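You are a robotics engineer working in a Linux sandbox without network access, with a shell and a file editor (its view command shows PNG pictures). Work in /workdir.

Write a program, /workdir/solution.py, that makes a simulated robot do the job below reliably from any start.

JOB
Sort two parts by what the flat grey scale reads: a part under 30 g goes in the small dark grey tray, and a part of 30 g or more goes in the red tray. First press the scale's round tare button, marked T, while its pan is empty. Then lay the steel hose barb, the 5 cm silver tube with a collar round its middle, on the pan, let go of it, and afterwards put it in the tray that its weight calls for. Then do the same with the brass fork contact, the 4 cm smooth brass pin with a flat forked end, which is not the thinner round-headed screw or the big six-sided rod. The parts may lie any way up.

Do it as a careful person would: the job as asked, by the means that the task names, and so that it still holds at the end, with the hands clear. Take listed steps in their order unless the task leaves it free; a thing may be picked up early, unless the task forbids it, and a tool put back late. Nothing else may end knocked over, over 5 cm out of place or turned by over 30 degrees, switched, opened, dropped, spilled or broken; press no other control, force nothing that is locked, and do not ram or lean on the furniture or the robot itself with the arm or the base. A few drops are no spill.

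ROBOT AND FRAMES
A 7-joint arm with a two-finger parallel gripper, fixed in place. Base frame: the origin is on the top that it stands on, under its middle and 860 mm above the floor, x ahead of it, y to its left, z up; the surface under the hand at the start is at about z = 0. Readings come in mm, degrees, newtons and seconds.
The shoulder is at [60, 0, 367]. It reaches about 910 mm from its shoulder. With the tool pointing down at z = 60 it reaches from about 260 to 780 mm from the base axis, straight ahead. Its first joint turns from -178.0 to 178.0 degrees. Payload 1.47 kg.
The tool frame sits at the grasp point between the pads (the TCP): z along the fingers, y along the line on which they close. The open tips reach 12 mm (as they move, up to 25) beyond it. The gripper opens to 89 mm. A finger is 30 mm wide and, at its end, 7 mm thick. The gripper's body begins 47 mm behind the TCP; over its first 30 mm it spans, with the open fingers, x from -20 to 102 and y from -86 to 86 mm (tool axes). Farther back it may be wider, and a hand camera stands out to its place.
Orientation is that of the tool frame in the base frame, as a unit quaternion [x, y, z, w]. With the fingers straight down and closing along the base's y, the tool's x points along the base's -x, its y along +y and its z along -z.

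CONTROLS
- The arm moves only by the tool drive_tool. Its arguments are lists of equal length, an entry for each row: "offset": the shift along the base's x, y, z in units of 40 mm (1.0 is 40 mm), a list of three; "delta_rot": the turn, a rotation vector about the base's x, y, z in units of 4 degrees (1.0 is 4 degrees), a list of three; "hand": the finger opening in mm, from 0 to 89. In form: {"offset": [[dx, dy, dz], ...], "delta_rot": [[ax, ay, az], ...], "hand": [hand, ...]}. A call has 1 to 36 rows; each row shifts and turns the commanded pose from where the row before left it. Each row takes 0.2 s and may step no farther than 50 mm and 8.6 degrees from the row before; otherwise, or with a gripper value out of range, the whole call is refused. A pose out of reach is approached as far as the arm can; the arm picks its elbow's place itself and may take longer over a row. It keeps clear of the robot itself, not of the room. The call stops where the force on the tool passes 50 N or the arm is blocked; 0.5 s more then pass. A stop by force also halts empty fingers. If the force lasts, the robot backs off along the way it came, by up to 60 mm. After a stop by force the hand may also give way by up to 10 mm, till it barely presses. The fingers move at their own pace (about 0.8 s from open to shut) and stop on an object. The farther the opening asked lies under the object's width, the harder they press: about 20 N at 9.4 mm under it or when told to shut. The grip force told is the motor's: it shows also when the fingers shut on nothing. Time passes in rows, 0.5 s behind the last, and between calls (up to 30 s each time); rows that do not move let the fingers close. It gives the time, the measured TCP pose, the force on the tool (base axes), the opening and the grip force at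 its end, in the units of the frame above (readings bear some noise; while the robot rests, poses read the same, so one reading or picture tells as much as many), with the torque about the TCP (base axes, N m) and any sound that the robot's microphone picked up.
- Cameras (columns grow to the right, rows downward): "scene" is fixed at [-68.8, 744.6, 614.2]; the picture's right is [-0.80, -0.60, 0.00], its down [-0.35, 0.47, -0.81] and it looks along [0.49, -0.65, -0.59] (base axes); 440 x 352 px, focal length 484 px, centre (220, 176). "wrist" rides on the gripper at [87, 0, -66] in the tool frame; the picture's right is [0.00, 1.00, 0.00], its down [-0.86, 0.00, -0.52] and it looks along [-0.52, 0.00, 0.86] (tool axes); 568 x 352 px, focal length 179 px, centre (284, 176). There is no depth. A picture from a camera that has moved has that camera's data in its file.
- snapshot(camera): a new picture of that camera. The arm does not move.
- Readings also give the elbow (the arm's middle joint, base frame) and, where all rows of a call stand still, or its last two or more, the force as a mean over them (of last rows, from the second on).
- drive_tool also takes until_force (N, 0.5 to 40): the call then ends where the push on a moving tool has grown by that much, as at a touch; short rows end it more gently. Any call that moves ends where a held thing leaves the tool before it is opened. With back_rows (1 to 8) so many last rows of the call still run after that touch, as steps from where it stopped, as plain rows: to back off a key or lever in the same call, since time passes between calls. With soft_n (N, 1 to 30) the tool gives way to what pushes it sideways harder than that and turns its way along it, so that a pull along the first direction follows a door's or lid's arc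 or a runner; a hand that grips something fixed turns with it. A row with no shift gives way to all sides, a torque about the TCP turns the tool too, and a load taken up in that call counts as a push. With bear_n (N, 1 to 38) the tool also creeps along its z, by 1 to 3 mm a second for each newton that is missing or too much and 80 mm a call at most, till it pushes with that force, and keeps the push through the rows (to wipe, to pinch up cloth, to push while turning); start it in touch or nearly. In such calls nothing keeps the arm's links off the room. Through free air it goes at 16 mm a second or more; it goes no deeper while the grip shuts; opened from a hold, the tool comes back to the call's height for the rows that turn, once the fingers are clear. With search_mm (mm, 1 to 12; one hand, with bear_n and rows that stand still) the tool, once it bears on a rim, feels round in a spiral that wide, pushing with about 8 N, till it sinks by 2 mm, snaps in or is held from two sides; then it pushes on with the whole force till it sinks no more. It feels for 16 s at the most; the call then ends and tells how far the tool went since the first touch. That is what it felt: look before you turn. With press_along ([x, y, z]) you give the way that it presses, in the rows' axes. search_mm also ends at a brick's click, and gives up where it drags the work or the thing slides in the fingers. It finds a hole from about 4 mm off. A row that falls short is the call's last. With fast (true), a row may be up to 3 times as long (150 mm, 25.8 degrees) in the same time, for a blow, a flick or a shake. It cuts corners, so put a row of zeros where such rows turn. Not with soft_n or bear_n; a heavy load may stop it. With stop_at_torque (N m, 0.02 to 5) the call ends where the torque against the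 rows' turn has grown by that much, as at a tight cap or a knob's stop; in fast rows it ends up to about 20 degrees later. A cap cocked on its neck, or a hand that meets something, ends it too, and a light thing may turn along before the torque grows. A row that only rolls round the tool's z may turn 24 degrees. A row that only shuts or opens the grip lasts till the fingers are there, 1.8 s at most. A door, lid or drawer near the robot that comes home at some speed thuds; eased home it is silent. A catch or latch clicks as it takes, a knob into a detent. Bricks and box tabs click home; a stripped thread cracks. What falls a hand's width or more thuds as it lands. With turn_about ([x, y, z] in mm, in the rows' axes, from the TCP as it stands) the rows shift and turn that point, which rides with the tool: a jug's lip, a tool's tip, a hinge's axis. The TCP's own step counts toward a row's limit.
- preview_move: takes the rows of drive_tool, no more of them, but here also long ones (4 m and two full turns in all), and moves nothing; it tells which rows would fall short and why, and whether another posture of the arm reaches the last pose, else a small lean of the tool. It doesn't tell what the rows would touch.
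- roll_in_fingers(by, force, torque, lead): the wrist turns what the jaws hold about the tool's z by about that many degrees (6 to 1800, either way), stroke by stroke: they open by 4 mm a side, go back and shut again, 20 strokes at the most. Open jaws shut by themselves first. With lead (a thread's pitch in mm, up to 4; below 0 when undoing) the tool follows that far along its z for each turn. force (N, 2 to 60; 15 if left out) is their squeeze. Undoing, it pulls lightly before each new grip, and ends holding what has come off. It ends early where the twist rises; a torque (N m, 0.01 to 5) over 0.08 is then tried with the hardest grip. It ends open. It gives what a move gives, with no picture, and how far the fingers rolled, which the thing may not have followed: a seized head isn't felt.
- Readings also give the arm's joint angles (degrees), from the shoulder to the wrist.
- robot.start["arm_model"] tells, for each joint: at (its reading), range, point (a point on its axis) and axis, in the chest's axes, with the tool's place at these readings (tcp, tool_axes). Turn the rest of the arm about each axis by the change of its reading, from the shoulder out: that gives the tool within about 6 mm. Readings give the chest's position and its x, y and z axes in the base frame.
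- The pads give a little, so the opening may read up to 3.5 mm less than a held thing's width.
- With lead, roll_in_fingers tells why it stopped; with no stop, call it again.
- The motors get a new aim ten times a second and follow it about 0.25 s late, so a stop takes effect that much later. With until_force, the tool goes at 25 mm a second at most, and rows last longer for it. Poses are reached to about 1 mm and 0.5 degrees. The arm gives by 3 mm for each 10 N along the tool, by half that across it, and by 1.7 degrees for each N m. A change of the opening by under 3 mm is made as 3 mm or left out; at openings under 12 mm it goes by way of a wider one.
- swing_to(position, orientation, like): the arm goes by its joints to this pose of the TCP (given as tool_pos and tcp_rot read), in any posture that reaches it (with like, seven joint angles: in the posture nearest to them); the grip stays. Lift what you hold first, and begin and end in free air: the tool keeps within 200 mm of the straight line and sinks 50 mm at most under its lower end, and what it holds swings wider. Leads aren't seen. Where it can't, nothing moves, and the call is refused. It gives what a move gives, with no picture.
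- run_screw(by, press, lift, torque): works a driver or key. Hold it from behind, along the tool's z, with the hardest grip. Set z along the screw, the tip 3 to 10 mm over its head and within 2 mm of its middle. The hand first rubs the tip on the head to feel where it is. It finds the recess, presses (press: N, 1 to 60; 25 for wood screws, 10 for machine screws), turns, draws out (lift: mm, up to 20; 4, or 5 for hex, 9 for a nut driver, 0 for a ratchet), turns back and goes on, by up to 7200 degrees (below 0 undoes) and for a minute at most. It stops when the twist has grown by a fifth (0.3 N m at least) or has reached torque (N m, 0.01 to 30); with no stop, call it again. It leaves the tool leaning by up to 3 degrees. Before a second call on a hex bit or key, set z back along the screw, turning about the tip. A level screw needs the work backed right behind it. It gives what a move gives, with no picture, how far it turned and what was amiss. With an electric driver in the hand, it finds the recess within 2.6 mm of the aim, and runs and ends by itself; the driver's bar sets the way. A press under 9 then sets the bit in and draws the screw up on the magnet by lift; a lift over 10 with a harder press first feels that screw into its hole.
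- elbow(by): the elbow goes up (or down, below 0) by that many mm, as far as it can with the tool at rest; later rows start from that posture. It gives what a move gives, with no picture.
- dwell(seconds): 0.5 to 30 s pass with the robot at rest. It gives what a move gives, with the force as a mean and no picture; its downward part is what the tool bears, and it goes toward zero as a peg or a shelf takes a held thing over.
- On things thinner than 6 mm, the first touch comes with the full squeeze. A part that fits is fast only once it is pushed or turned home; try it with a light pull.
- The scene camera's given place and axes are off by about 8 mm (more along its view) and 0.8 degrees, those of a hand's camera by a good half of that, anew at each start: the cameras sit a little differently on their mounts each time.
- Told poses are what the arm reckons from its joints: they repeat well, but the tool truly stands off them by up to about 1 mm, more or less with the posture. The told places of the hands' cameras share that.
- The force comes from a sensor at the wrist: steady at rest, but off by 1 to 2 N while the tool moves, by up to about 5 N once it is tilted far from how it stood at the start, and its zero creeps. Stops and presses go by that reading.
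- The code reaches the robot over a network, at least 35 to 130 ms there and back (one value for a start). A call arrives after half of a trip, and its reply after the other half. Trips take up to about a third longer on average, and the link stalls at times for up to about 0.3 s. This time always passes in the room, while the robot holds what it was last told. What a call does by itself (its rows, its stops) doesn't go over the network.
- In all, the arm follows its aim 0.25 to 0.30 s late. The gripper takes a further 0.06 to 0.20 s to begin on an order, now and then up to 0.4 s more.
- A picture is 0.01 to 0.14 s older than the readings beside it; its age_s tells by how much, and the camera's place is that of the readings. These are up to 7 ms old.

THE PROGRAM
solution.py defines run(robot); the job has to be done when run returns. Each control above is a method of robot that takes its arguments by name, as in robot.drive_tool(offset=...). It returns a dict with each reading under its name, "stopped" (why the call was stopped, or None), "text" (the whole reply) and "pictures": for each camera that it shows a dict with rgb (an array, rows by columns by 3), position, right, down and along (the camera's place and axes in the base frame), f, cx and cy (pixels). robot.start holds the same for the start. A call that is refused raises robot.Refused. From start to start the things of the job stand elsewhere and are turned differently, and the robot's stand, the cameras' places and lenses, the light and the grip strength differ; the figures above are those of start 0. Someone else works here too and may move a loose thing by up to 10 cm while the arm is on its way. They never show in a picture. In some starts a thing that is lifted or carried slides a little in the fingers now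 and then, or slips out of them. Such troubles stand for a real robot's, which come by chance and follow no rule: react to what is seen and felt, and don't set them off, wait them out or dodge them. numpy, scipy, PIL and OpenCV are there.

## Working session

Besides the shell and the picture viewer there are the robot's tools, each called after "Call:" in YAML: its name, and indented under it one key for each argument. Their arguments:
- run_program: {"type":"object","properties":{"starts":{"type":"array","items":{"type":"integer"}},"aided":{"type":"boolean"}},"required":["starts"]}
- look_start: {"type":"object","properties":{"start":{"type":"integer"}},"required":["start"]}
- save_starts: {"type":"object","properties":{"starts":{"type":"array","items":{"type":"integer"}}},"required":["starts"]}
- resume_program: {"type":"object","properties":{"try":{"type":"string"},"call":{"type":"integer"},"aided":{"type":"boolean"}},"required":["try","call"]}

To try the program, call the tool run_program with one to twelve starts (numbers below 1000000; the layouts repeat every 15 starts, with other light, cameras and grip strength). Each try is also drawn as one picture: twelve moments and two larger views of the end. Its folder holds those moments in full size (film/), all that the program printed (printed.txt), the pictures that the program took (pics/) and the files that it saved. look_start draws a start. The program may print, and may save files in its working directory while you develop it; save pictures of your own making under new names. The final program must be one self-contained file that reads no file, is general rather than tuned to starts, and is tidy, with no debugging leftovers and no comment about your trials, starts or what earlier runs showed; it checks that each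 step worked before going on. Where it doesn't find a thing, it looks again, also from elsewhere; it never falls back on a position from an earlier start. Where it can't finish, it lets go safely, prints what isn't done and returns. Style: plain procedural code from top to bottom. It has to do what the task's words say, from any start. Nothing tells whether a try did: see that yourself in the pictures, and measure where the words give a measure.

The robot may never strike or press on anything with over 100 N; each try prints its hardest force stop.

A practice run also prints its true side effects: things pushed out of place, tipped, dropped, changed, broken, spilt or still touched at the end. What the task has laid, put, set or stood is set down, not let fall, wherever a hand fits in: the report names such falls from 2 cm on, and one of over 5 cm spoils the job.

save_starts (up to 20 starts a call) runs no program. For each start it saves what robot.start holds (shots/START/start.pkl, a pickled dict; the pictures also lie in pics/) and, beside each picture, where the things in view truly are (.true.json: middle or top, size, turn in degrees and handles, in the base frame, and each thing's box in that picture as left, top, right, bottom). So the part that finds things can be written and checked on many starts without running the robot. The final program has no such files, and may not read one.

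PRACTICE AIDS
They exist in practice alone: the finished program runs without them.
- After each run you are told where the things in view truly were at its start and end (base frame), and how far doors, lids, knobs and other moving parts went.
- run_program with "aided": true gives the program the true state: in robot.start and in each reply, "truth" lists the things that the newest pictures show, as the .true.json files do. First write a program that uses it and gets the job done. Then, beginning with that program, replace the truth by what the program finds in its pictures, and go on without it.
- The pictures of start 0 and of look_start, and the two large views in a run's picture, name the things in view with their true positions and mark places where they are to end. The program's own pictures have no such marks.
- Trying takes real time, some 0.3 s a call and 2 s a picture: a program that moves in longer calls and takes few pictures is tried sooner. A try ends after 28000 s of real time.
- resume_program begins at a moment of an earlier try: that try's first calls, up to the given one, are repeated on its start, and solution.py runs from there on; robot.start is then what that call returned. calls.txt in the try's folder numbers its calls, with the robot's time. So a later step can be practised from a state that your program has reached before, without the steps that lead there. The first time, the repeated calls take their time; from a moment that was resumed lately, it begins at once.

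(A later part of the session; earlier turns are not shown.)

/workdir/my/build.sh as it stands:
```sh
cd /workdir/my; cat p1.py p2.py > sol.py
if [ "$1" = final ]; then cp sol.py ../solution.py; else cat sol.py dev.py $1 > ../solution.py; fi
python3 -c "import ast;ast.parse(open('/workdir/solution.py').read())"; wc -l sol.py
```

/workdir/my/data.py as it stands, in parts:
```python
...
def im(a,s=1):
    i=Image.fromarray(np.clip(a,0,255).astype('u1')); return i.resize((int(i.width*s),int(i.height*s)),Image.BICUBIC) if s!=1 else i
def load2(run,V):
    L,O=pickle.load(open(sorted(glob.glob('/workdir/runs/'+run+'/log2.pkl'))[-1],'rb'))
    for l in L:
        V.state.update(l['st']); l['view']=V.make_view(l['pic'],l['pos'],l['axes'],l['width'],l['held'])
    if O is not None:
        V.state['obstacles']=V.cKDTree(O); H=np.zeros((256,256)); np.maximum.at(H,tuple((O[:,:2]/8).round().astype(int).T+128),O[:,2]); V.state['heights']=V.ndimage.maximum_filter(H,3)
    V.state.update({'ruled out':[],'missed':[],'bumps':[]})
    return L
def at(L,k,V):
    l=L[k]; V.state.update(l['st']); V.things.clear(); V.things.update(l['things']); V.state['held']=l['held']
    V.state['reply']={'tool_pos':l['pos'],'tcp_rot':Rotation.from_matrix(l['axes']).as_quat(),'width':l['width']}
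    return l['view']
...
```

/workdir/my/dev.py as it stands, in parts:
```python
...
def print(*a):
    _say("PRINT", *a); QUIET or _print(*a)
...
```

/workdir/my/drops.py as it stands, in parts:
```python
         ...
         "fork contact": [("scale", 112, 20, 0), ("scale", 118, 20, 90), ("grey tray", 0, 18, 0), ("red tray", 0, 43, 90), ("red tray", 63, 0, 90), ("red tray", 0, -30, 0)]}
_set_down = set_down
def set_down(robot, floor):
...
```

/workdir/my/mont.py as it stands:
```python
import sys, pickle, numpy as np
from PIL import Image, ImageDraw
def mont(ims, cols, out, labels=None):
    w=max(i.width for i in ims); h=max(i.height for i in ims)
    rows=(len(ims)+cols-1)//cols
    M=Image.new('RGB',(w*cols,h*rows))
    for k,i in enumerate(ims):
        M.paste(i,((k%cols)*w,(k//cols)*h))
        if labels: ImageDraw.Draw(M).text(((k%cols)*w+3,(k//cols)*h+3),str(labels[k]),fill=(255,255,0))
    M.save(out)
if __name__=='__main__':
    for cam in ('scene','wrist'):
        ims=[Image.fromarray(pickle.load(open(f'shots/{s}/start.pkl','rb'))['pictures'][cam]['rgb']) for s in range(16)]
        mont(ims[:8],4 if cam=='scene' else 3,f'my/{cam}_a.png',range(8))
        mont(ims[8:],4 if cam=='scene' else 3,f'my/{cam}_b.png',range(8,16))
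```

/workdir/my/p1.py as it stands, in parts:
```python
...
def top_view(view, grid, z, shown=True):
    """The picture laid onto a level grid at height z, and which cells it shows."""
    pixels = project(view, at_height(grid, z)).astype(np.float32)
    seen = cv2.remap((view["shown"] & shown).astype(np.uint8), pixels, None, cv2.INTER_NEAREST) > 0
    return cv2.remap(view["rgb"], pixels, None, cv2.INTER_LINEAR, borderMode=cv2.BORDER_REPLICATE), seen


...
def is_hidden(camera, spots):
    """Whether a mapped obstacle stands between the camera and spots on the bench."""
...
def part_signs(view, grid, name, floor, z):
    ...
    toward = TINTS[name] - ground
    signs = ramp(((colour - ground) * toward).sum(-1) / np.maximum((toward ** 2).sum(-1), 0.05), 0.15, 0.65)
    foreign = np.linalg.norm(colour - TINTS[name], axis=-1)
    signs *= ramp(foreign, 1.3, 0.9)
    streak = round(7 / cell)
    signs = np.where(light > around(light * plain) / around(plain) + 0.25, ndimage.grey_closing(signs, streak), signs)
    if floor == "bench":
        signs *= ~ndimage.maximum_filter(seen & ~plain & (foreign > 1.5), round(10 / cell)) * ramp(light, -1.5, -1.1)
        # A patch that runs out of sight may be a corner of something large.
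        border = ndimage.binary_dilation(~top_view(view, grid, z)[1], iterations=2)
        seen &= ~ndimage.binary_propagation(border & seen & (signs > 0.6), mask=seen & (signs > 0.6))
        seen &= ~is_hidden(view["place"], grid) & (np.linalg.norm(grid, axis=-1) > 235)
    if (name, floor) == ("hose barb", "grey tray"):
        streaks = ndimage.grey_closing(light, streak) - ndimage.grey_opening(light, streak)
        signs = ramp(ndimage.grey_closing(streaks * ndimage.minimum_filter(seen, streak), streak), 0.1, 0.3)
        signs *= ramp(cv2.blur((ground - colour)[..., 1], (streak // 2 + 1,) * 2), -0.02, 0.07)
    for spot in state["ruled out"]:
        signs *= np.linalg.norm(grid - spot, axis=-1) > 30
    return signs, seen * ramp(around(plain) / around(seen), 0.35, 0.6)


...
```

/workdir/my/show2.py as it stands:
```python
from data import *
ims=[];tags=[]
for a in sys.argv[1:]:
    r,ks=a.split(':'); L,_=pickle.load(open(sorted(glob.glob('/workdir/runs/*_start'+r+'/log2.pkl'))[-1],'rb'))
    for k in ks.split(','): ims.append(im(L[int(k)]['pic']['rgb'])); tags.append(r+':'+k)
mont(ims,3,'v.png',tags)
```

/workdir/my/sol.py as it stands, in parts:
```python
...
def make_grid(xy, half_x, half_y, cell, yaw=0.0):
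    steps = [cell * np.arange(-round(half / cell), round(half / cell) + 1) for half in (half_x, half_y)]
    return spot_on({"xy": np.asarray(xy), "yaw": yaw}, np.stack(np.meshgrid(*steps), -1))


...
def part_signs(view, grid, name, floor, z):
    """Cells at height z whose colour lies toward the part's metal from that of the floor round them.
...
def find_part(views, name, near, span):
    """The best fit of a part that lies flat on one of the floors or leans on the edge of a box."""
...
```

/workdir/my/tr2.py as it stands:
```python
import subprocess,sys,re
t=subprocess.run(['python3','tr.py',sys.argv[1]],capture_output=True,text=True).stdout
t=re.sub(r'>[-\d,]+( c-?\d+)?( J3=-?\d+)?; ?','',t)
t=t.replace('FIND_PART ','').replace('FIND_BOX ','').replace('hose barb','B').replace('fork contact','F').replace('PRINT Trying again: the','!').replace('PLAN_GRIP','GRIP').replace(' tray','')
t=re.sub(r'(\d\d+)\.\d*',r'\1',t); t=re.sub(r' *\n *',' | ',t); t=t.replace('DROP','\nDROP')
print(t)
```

View /workdir/my/v.png

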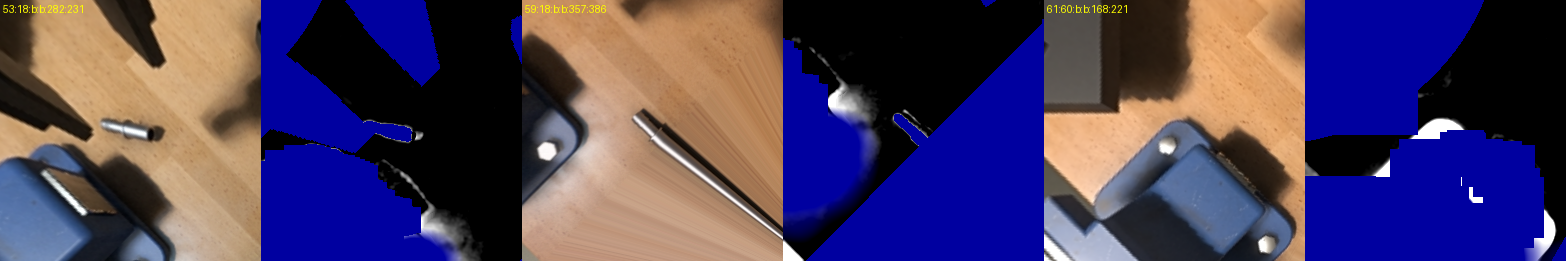

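```bash
cd /workdir/my; python3 - <<'E'
s=open('p1.py').read()
a=s.index("        # A patch that runs out of sight"); b=s.index('    if (name, floor) == ("hose barb", "grey tray"):')
s=s[:a]+'''        # A patch that runs out of sight may be a corner of something large.
        blind = ~top_view(view, grid, z)[1] | is_hidden(view["place"], grid) | (np.linalg.norm(grid, axis=-1) < 235)
        patches = seen & (signs > 0.6)
        seen &= ~blind & ~ndimage.binary_propagation(patches & ndimage.binary_dilation(blind, iterations=2), mask=patches)
'''+s[b:]
open('p1.py','w').write(s)
s=open('drops.py').read()
a=s.index('DROPS = '); b=s.index('_set_down = ')
s=s[:a]+'''DROPS = {"hose barb": [("scale", 70, -93, 90), ("scale", 60, -80, 70), ("scale", 116, -30, 10), ("scale", 121, -30, 70), ("grey tray", 0, 36, 90), ("grey tray", -56, 0, 90), ("grey tray", -40, 0, 10)],
         "fork contact": [("scale", 105, 20, 0), ("scale", 113, 40, 70), ("scale", 60, 94, 15), ("red tray", 0, 43, 90), ("red tray", 63, 0, 90), ("red tray", 50, 0, 0)]}
'''+s[b:]
open('drops.py','w').write(s)
E
sh build.sh drops.py
```

```text
891 sol.py
```

Call:
run_program:
  starts: [62]
  aided: true

```text
start 62: the program ran to its end; ended at 713 s after 489 calls; force stops 1, the hardest at 50 N; side effects: pressed on cabinet drawer1 with the arm or base; picture: runs/017_start62/film.png
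truly, at the start (base frame, mm): parts scale tare button middle [310.0, 446.0, 19.0], slid to -0.0 (shut 0.0, open 2.0); steel hose barb middle [322.0, 251.0, 9.0], turned -135.0 degrees; parts scale pan top [423.0, 412.0, 18.0], turned -135.0 degrees; count tray top [309.0, 91.0, 4.0], turned 133.0 degrees; brass fork contact middle [587.0, 361.0, 6.0], turned -135.0 degrees; reject tray top [501.0, 252.0, 4.0], turned -54.0 degrees; vice jaw middle [148.0, 347.0, 70.0], slid to 0.0 (shut 0.0, open 80.0); vice screw bar middle [95.0, 400.0, 46.0], turned to 0.0 degrees (shut 0.0, open 200.0); parts scale middle [410.0, 424.0, 9.0], turned -135.0 degrees; grey counting tray middle [309.0, 91.0, 9.0], turned 133.0 degrees; red tray for rejects middle [501.0, 252.0, 11.0], turned -54.0 degrees; heat dial of the dryer middle [427.0, 1.0, 155.0], turned to -90.0 degrees (shut -90.0, open 90.0)
truly, at the end (base frame, mm): parts scale tare button middle [310.0, 446.0, 19.0], slid to -0.0 (shut 0.0, open 2.0); steel hose barb middle [272.0, 272.0, 9.0], turned -127.0 degrees; parts scale pan top [423.0, 412.0, 18.0], turned -135.0 degrees; count tray top [309.0, 91.0, 4.0], turned 133.0 degrees; brass fork contact middle [445.0, 221.0, 20.0], turned -130.0 degrees; reject tray top [501.0, 252.0, 4.0], turned -54.0 degrees; power switch of the dryer middle [532.0, 97.0, 150.0], turned to 9.0 degrees (shut 9.0, open -9.0); parts scale middle [410.0, 424.0, 9.0], turned -135.0 degrees; red tray for rejects middle [501.0, 252.0, 11.0], turned -54.0 degrees; threaded nickel sleeve middle [535.0, 240.0, 12.0], turned -34.0 degrees; vice jaw middle [148.0, 347.0, 70.0], slid to 0.0 (shut 0.0, open 80.0); heat dial of the dryer middle [427.0, 1.0, 155.0], turned to -90.0 degrees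 (shut -90.0, open 90.0); grey counting tray middle [309.0, 91.0, 9.0], turned 133.0 degrees; vice screw bar middle [95.0, 400.0, 46.0], turned to 0.0 degrees (shut 0.0, open 200.0); start key of the dryer middle [386.0, -54.0, 152.0], slid to -0.0 (shut 0.0, open 2.0); zero key of the tester middle [770.0, 228.0, 217.0], slid to -0.0 (shut 0.0, open 2.0)
truly, parts that move: parts scale tare button slides from 0 (shut) to 2 (open) mm: -0 at the start, -0 to 1.4 on the way, -0 at the end; vice jaw slides from 0 (shut) to 80 (open) mm: 0 at the start, 0 to 0 on the way, 0 at the end; vice screw bar turns from 0 (shut) to 200 (open) degrees: 0 at the start, 0 to 0 on the way, 0 at the end; heat dial of the dryer turns from -90 (shut) to 90 (open) degrees: -90 at the start, -90 to -90 on the way, -90 at the end; power switch of the dryer turns from 9 (shut) to -9 (open) degrees: 9 at the start, 9 to 9 on the way, 9 at the end; zero key of the tester slides from 0 (shut) to 2 (open) mm: -0 at the start, -0 to -0 on the way, -0 at the end; start key of the dryer slides from 0 (shut) to 2 (open) mm: -0 at the start, -0 to -0 on the way, -0 at the end; drawer of the parts dryer slides from 0 (shut) to 160 (open) mm: 0 at the start, 0 to 0 on the way, 0 at the end
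time 713.4 pictures 108
```

```bash
cd /workdir/my; python3 tr2.py 017_start62 | tail -n +2 | cut -c1-1100
```

```text
DROP scale 105 20 0 498 364 | ! F slipped out of the fingers. | #56 TRUE fork (536, 327, 6.0, -138, 90) | F 0.62 537 327 134 bench | #57 F 0.80 537 326 132 bench | #58 red 0.75 502 250 126 | #59 F 0.81 537 326 134 bench | GRIP F 537 327 27 -46 open 25 w 12 cost 10 sq | #60 F 0.13 545 318 124 bench | ! F doesnt show where it was. | #61 F 0.80 537 326 134 bench | #62 red 0.67 502 252 126 | #63 F 0.81 537 326 132 bench | GRIP F 537 327 27 -48 open 25 w 12 cost 8 sq | >537,327,26,-48 g4 =z26 F-0.3 J3=-52; (z26 w13 F0.2) 
DROP scale 113 40 70 517 373 | ! F slipped out of the fingers. | #64 TRUE fork (550, 339, 6.0, -122, 90) | F 0.71 550 339 152 bench | #65 F 0.81 550 340 147 bench | GRIP F 550 340 27 147 open 34 w 12 cost 1 sq | #66 F 0.79 551 339 148 bench | >550,340,26,147 g4 =z25 F-0.3; (z25 w13 F-0.1) >550,340,67,147 STOP; ! F slipped out of the fingers. | #67 TRUE fork (532, 354, 6.0, -115, 90) | F 0.78 532 354 157 bench | #68 F 0.78 534 354 154 bench | #69 scale 0.65 409 424 315 | #70 F 0.76 533 354 155 bench | GRIP F 533 354 27 -25 open 34 w 12 cost 2 sq | #71 F 0.08 597 304 168 bench | ! F doesnt show where it was. | #72 F 0.79 533 354 156 bench | #73 scale 0.73 410 425 315 | #74 F 0.78 533 354 157 bench | GRIP F 533 354 27 -23 open 34 w 12 cost 2 sq | >533,354,26,-23 g4 =z26 F-0.4 J3=-49; (z26 w13 F-0.1) 
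DROP scale 60 94 15 520 450 | ! F slipped out of the fingers. | #75 TRUE fork (514, 463, 6.0, 22, 90) | F 0.79 515 462 112 bench | #76 F 0.65 514 462 113 bench | #77 scale 0.80 409 425 315 | #78 F 0.76 514 461 109 bench | GRIP F 516 463 25 43 open 63 w 41 cost 148 | #79 F 0.61 514 463 124 bench | ! F doesnt show where it was. | #80 F 0.72 516 462 110 bench | #81 scale 0.78 410 425 315 | #82 F 0.72 515 462 112 bench | GRIP F 517 464 25 46 open 63 w 41 cost 120 | >517,464,26,46 g4 =z26 F-0.5 J3=-40; (z26 w41 F-0.3) >468,227,68,-30 J3=-56 STOP; >517,465,68,46 c0 g8 J3=-42; ! F slipped out of the fingers. | #83 TRUE fork (445, 221, 20, -130, 0) | F 0.26 580 407 40 bench | #84 F 0.08 633 587 83 bench | #85 F 0.23 644 593 17 bench | #86 F 0.19 618 416 28 bench | #87 F 0.16 524 493 122 bench | #88 F 0.13 627 576 46 bench | #89 #90 #91 #92 #93 #94 #95 #96 #97 #98 #99 #100 scale 0.79 409 424 315 | grey 0.73 309 89 134 | red 0.88 502 250 126 | F 0.23 452 215 143 bench | #101 F 0.26 439 218 171 bench | #102 F 0.34 450 216 134 bench | #103 F 0.54 445 230 92 bench | #104 F 0.27 438 220 174 bench 
```

```bash
cd /workdir/my; python3 tr.py 017_start62 | sed -n '14,52p' | tr '\n' '|' | sed 's/FIND_PART hose barb/B/g; s/FIND_BOX//g' | cut -c1-3000; echo; grep -n -B3 -A1 "limit\|blocked" ../runs/017_start62/trace.txt | cut -c1-260; grep -n "left the tool" ../runs/01[2-7]*/trace.txt | sed 's/.*start//' | sed 's/F \[.*STOP//' | cut -c1-110; python3 show2.py 62:16,17,18,19,20,103
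```

```text
 >356,481,110,135; #15 READ_DISPLAY 0 | >355,482,130,135; >357,218,130,135; #16 B 0.80 323.5 250.9 43 bench | PLAN_GRIP hose barb 324. 251. 27. 43. open 40 w 18 cost 42 sq | >324,251,130,43; >324,251,82,43; #17 TRUE hose (272.0, 272.0, 9.0, -127.0, 97)| B 0.09 293.5 295.9 132 bench | PRINT Trying again: the hose barb doesnt show where it was.| >323,251,130,43; >290,217,130,45; #18 B 0.02 314.5 335.9 102 bench | >356,232,130,150; #19 B 0.08 281.5 330.9 102 bench | >356,232,180,150; >324,227,180,-90 J3=43; #20 B 0.10 282.5 211.9 80 bench | >299,244,180,15; #21 B 0.26 312.9 442.9 48 scale | >299,245,250,15; >320,258,250,120; #22 B 0.10 466.9 357.9 45 scale | >342,246,250,165; >342,246,160,165; #23 B 0.14 373.9 479.9 68 scale | >342,246,300,165; >388,316,300,39; #24 #25 #26 #27 #28 #29 #30 #31 #32 #33 #34 #35  scale 0.79 409.2 424.3 315 |  grey tray 0.73 309.2 89.3 134 |  red tray 0.88 502.5 250.9 127 | B 0.22 649.5 301.9 45 bench | >608,278,304,30; >608,278,130,30; #36 B 0.27 658.5 308.9 50 bench | >650,264,130,90 c28; #37 B 0.30 655.5 309.9 45 bench | >650,264,180,90 c28; >629,314,180,150 c29; #38 B 0.36 651.5 306.9 45 bench | >650,327,181,-90; #39 B 0.39 653.5 302.9 47 bench | >650,327,250,-90; >650,327,250,15 c28; >657,304,250,15; #40 B 0.19 660.5 309.9 45 bench | >659,285,250,120; >659,285,160,120; #41 B 0.30 654.5 308.9 45 bench | B 0.16 32.5 251.9 45 bench | >325,210,160,120; >-9,276,160,-30 c22 J3=44; >-9,276,130,-30 J3=49; #42 B 0.17 52.5 252.9 52 bench | >0,271,130,-30 c26 J3=47; #43 B 0.15 56.5 253.9 54 bench | >-1,270,180,-30 c25 J3=41; >19,272,180,-30 c25 J3=39; >39,275,180,75 c28; #44 B 0.14 31.5 263.9 47 bench | >47,270,180,210 c28; >55,265,180,210 c25; #45 B 0.05 64.5 286.9 57 bench | >55,264,290,210 c25; >1,315,290,127 c25; >46,266,290,45 c25; #46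 B 0.16 25.5 248.9 25 bench | >48,334,291,128 c25; >49,262,291,210 c21; >49,262,160,210 c21; #47 B 0.05 44.5 263.9 52 bench | B 0.13 338.2 494.3 45 scale | >217,232,160,210 c21; >384,482,160,165; >384,482,130,165; #48 B 0.18 311.2 457.3 70 scale | >319,527,131,-60 J3=-63; #49 B 0.16 386.2 521.3 51 scale | >318,527,180,-60 J3=-66; >355,511,180,45 J3=-52; #50 B 0.16 381.2 495.3 58 scale | >360,482,180,150; #51 B 0.16 311.2 452.3 40 scale | >361,482,250,150 J3=-39; >340,487,250,-75 J3=-76; #52 B 0.17 330.2 446.3 2 scale | >322,485,250,30 J3=-61; >322,485,160,30 J3=-54; #53 B 0.19 261.2 362.3 135 bench | PRINT GAVE UP the hose barb was not found| PRINT The hose barb lies in the None.| >547,337,160,30 J3=-52; >547,337,130,30 J3=-49; #54 FIND_PART fork contact 0.76 588.5 360.9 48 bench |

711- 621.3 picture 107
712- 621.3 FIND_PART ['fork contact'] 0.07 [712.5  -5.1] 132 bench (0.2s)
713- 621.3 drive [710.7  39.1 130.3  45. ]  clear 20
714: 624.2   at [701.4, 72.8, 126.9] yaw 16 w 0.0 F [4.0, -6.6, 2.5] E [308.1, 64.0, 519.0] J [18, 50, -16, 79, 18, 54, -20] STOP stopped in row 8: the arm was blocked (hand on something outside); the commanded pose is now the measured one 
715- 624.2 drive [696.3  90.8 130.3 -29.9] {'until_force': 8} clear 0
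--
718- 626.2 drive [696.1  90.9 170.  -29.9] {'until_force': 8} clear 10
719- 629.1   at [696.3, 90.9, 170.3] yaw -30 w 0.0 F [0.4, -0.4, -0.5] E [289.9, 90.1, 533.9] J [27, 47, -26, 80, 22, 59, 26]  
720- 629.1 drive [709.4  37.8 170.   45. ]  clear 22
721: 631.2   at [691.9, 134.9, 185.4] yaw -10 w 0.0 F [0.9, 3.1, -0.3] E [284.0, 63.8, 552.1] J [20, 42, -16, 84, 30, 56, 0] STOP stopped in row 7: the arm was blocked (hand on something outside); the commanded pose is now the measured one 
722- 631.2 drive [696.1  90.9 170.  -29.9] {'until_force': 8} clear -7
723- 633.7   at [696.4, 99.2, 172.6] yaw -26 w 0.0 F [0.2, 0.0, -0.6] E [284.0, 75.2, 548.1] J [23, 43, -22, 85, 27, 53, 17]  
724- 633.7 PRINT Trying again: something is in the hand's way.
725- 633.7 drive [709.4  37.8 172.6  45. ] {'until_force': 8} clear 19
726: 635.1   at [694.8, 90.6, 169.8] yaw -25 w 0.0 F [0.3, -0.1, -0.4] E [285.0, 77.1, 545.0] J [24, 44, -23, 84, 25, 54, 17] STOP stopped in row 2: the arm was blocked; the commanded pose is now the measured one 
727- 635.1 drive [696.4  99.2 172.6 -26.3] {'until_force': 8} clear 0
--
730- 636.0 drive [697.1  99.3 242.7 -26.5] {'until_force': 8} clear 5
731- 640.4   at [696.9, 99.7, 243.2] yaw -26 w 0.0 F [0.5, -0.4, -0.7] E [277.0, 80.9, 554.1] J [26, 42, -26, 75, 19, 68, 25]  
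732- 640.4 drive [709.4  37.8 242.7  45. ]  clear 23
733: 642.6   at [702.8, 82.0, 241.9] yaw 25 w 0.0 F [0.4, -0.2, -0.5] E [284.2, 55.0, 555.0] J [17, 41, -16, 74, 12, 67, -24] STOP stopped in row 9: the arm was blocked (hand on something outside); the commanded pose is now the measured one 
734- 642.6 drive [697.1  99.3 242.7 -26.5] {'until_force': 8} clear 0
--
737- 644.6 drive [697.3  99.4 311.9 -26.8] {'until_force': 8} clear 9
738- 648.9   at [696.8, 98.6, 312.1] yaw -27 w 0.0 F [0.2, -0.1, -0.8] E [270.9, 69.8, 565.1] J [24, 39, -24, 68, 16, 77, 28]  
739- 648.9 drive [709.4  37.8 311.9  45. ]  clear 24
740: 651.4   at [701.3, 74.9, 312.0] yaw 35 w 0.0 F [-0.3, -0.8, -0.6] E [255.9, 52.9, 585.0] J [19, 33, -15, 76, 4, 67, -30] STOP stopped in row 10: the force on the tool passed its limit at 50 N (the readings are from after the stop); the commanded pose is n
741- 651.4 drive [697.3  99.4 311.9 -26.8] {'until_force': 8} clear 0
3/trace.txt:202: 168.8   at [528.9, 423.9, 68.1] yaw 45 w 0.0  stopped in row 4: the held thing left the tool;
5/trace.txt:165: 135.1   at [406.8, 293.9, 68.6] yaw 33 w 0.0  stopped in row 6: the held thing left the tool;
52/trace.txt:101:  85.6   at [356.4, 324.2, 67.8] yaw 45 w 0.0  stopped in row 6: the held thing left the tool
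58/trace.txt:238: 193.3   at [425.7, 406.5, 67.8] yaw 48 w 0.0  stopped in row 1: the held thing left the tool
59/trace.txt:213: 186.8   at [589.0, 429.7, 64.2] yaw 46 w 0.0  stopped in row 5: the held thing left the tool
61/trace.txt:134: 117.0   at [333.6, 309.2, 66.8] yaw 45 w 0.0  stopped in row 5: the held thing left the tool
61/trace.txt:204: 178.4   at [350.6, 329.2, 68.6] yaw 55 w 0.0  stopped in row 1: the held thing left the tool
61/trace.txt:1102: 881.2   at [374.6, 129.9, 68.4] yaw 102 w 0.0  stopped in row 4: the held thing left the to
62/trace.txt:432: 384.0   at [550.1, 340.0, 67.2] yaw 147 w 0.0  stopped in row 5: the held thing left the too
62/trace.txt:577: 484.5   at [467.6, 226.8, 67.7] yaw -30 w 10.0  stopped in row 11: the held thing left the t
```

View /workdir/my/v.png

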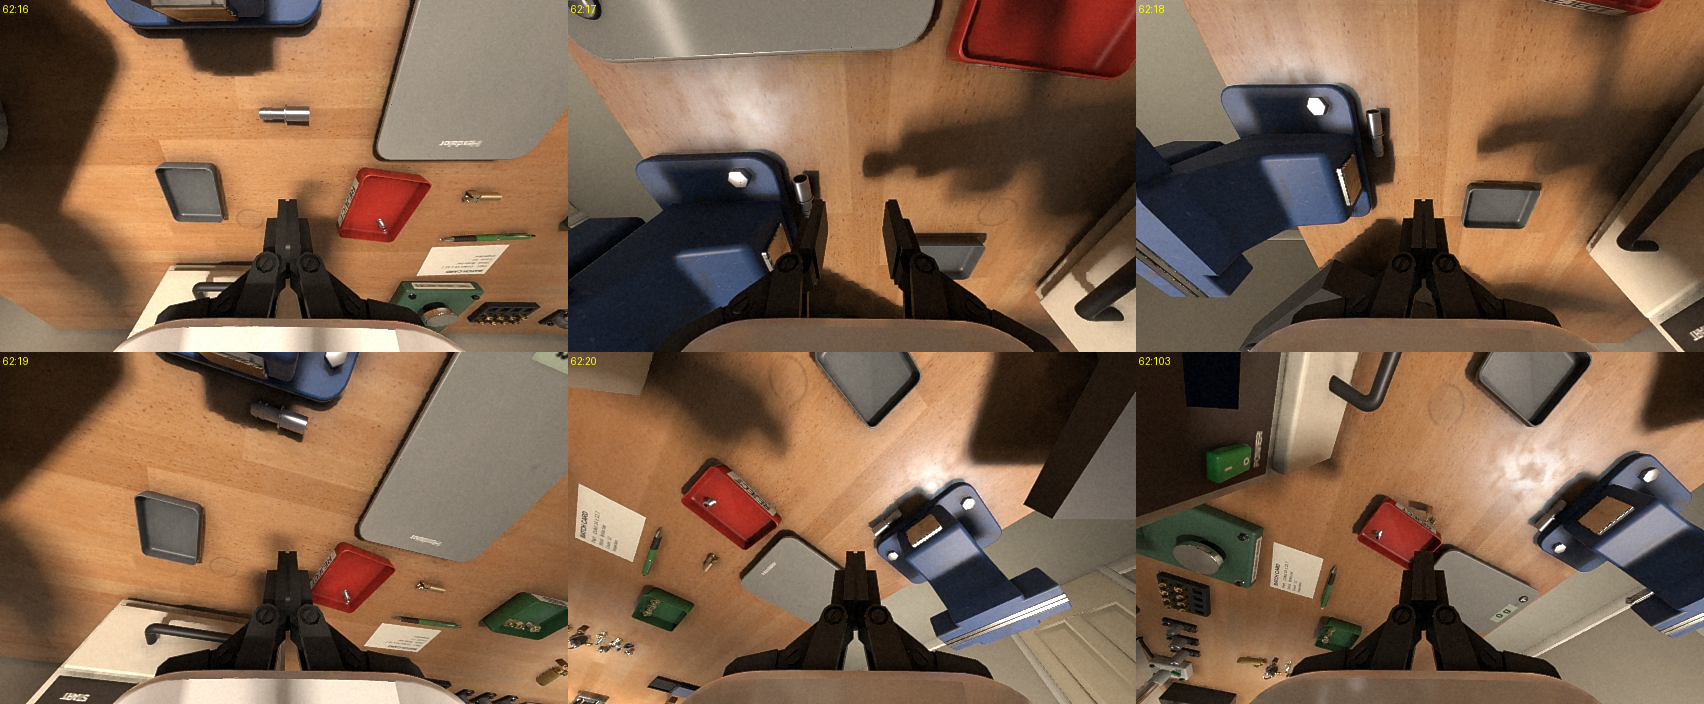

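```bash
cd /workdir/my; cat > t25.py <<'E'
from data import *
import sol as V
L=load2('017_start62',V)
ims=[Image.open(f'/workdir/shots/{k}/pics/'+[f for f in __import__('os').listdir(f'/workdir/shots/{k}/pics') if f.endswith('scene.png')][0]) for k in (2,14)]+[im(L[107]['pic']['rgb'])]
M=Image.new('RGB',(1448,352+261)); x=0
for i in ims: M.paste(i,(x,0)); x+=i.width
x=0
V.ndimage.binary_propagation=lambda a,mask: a&False
for k in (18,19,20):
    v=at(L,k,V); g=V.make_grid(np.array([272,272.]),60,60,0.5); s,seen=V.part_signs(v,g,'hose barb','bench',8); rgb,_=V.top_view(v,g,8)
    M.paste(im(rgb),(x,352)); M.paste(im(np.dstack([s*255,s*255,(1-seen)*160+s*seen*255])),(x+241,352)); x+=482
print([(k,round(float((f:=V.find_part([at(L,k,V)],'hose barb',np.array([272,272.]),30))['score']),2),f['xy'].round().tolist(),int(f['yaw'])) for k in (17,18,19,20,21,22,23)])
M.save('v.png')
E
python3 t25.py
```

```text
[(17, 0.33, [279.0, 280.0], 21), (18, 0.6, [269.0, 271.0], 45), (19, 0.66, [274.0, 275.0], 45), (20, 0.41, [270.0, 274.0], 46), (21, 0.32, [287.0, 266.0], 49), (22, 0.58, [275.0, 274.0], 45), (23, 0.63, [276.0, 276.0], 45)]
```

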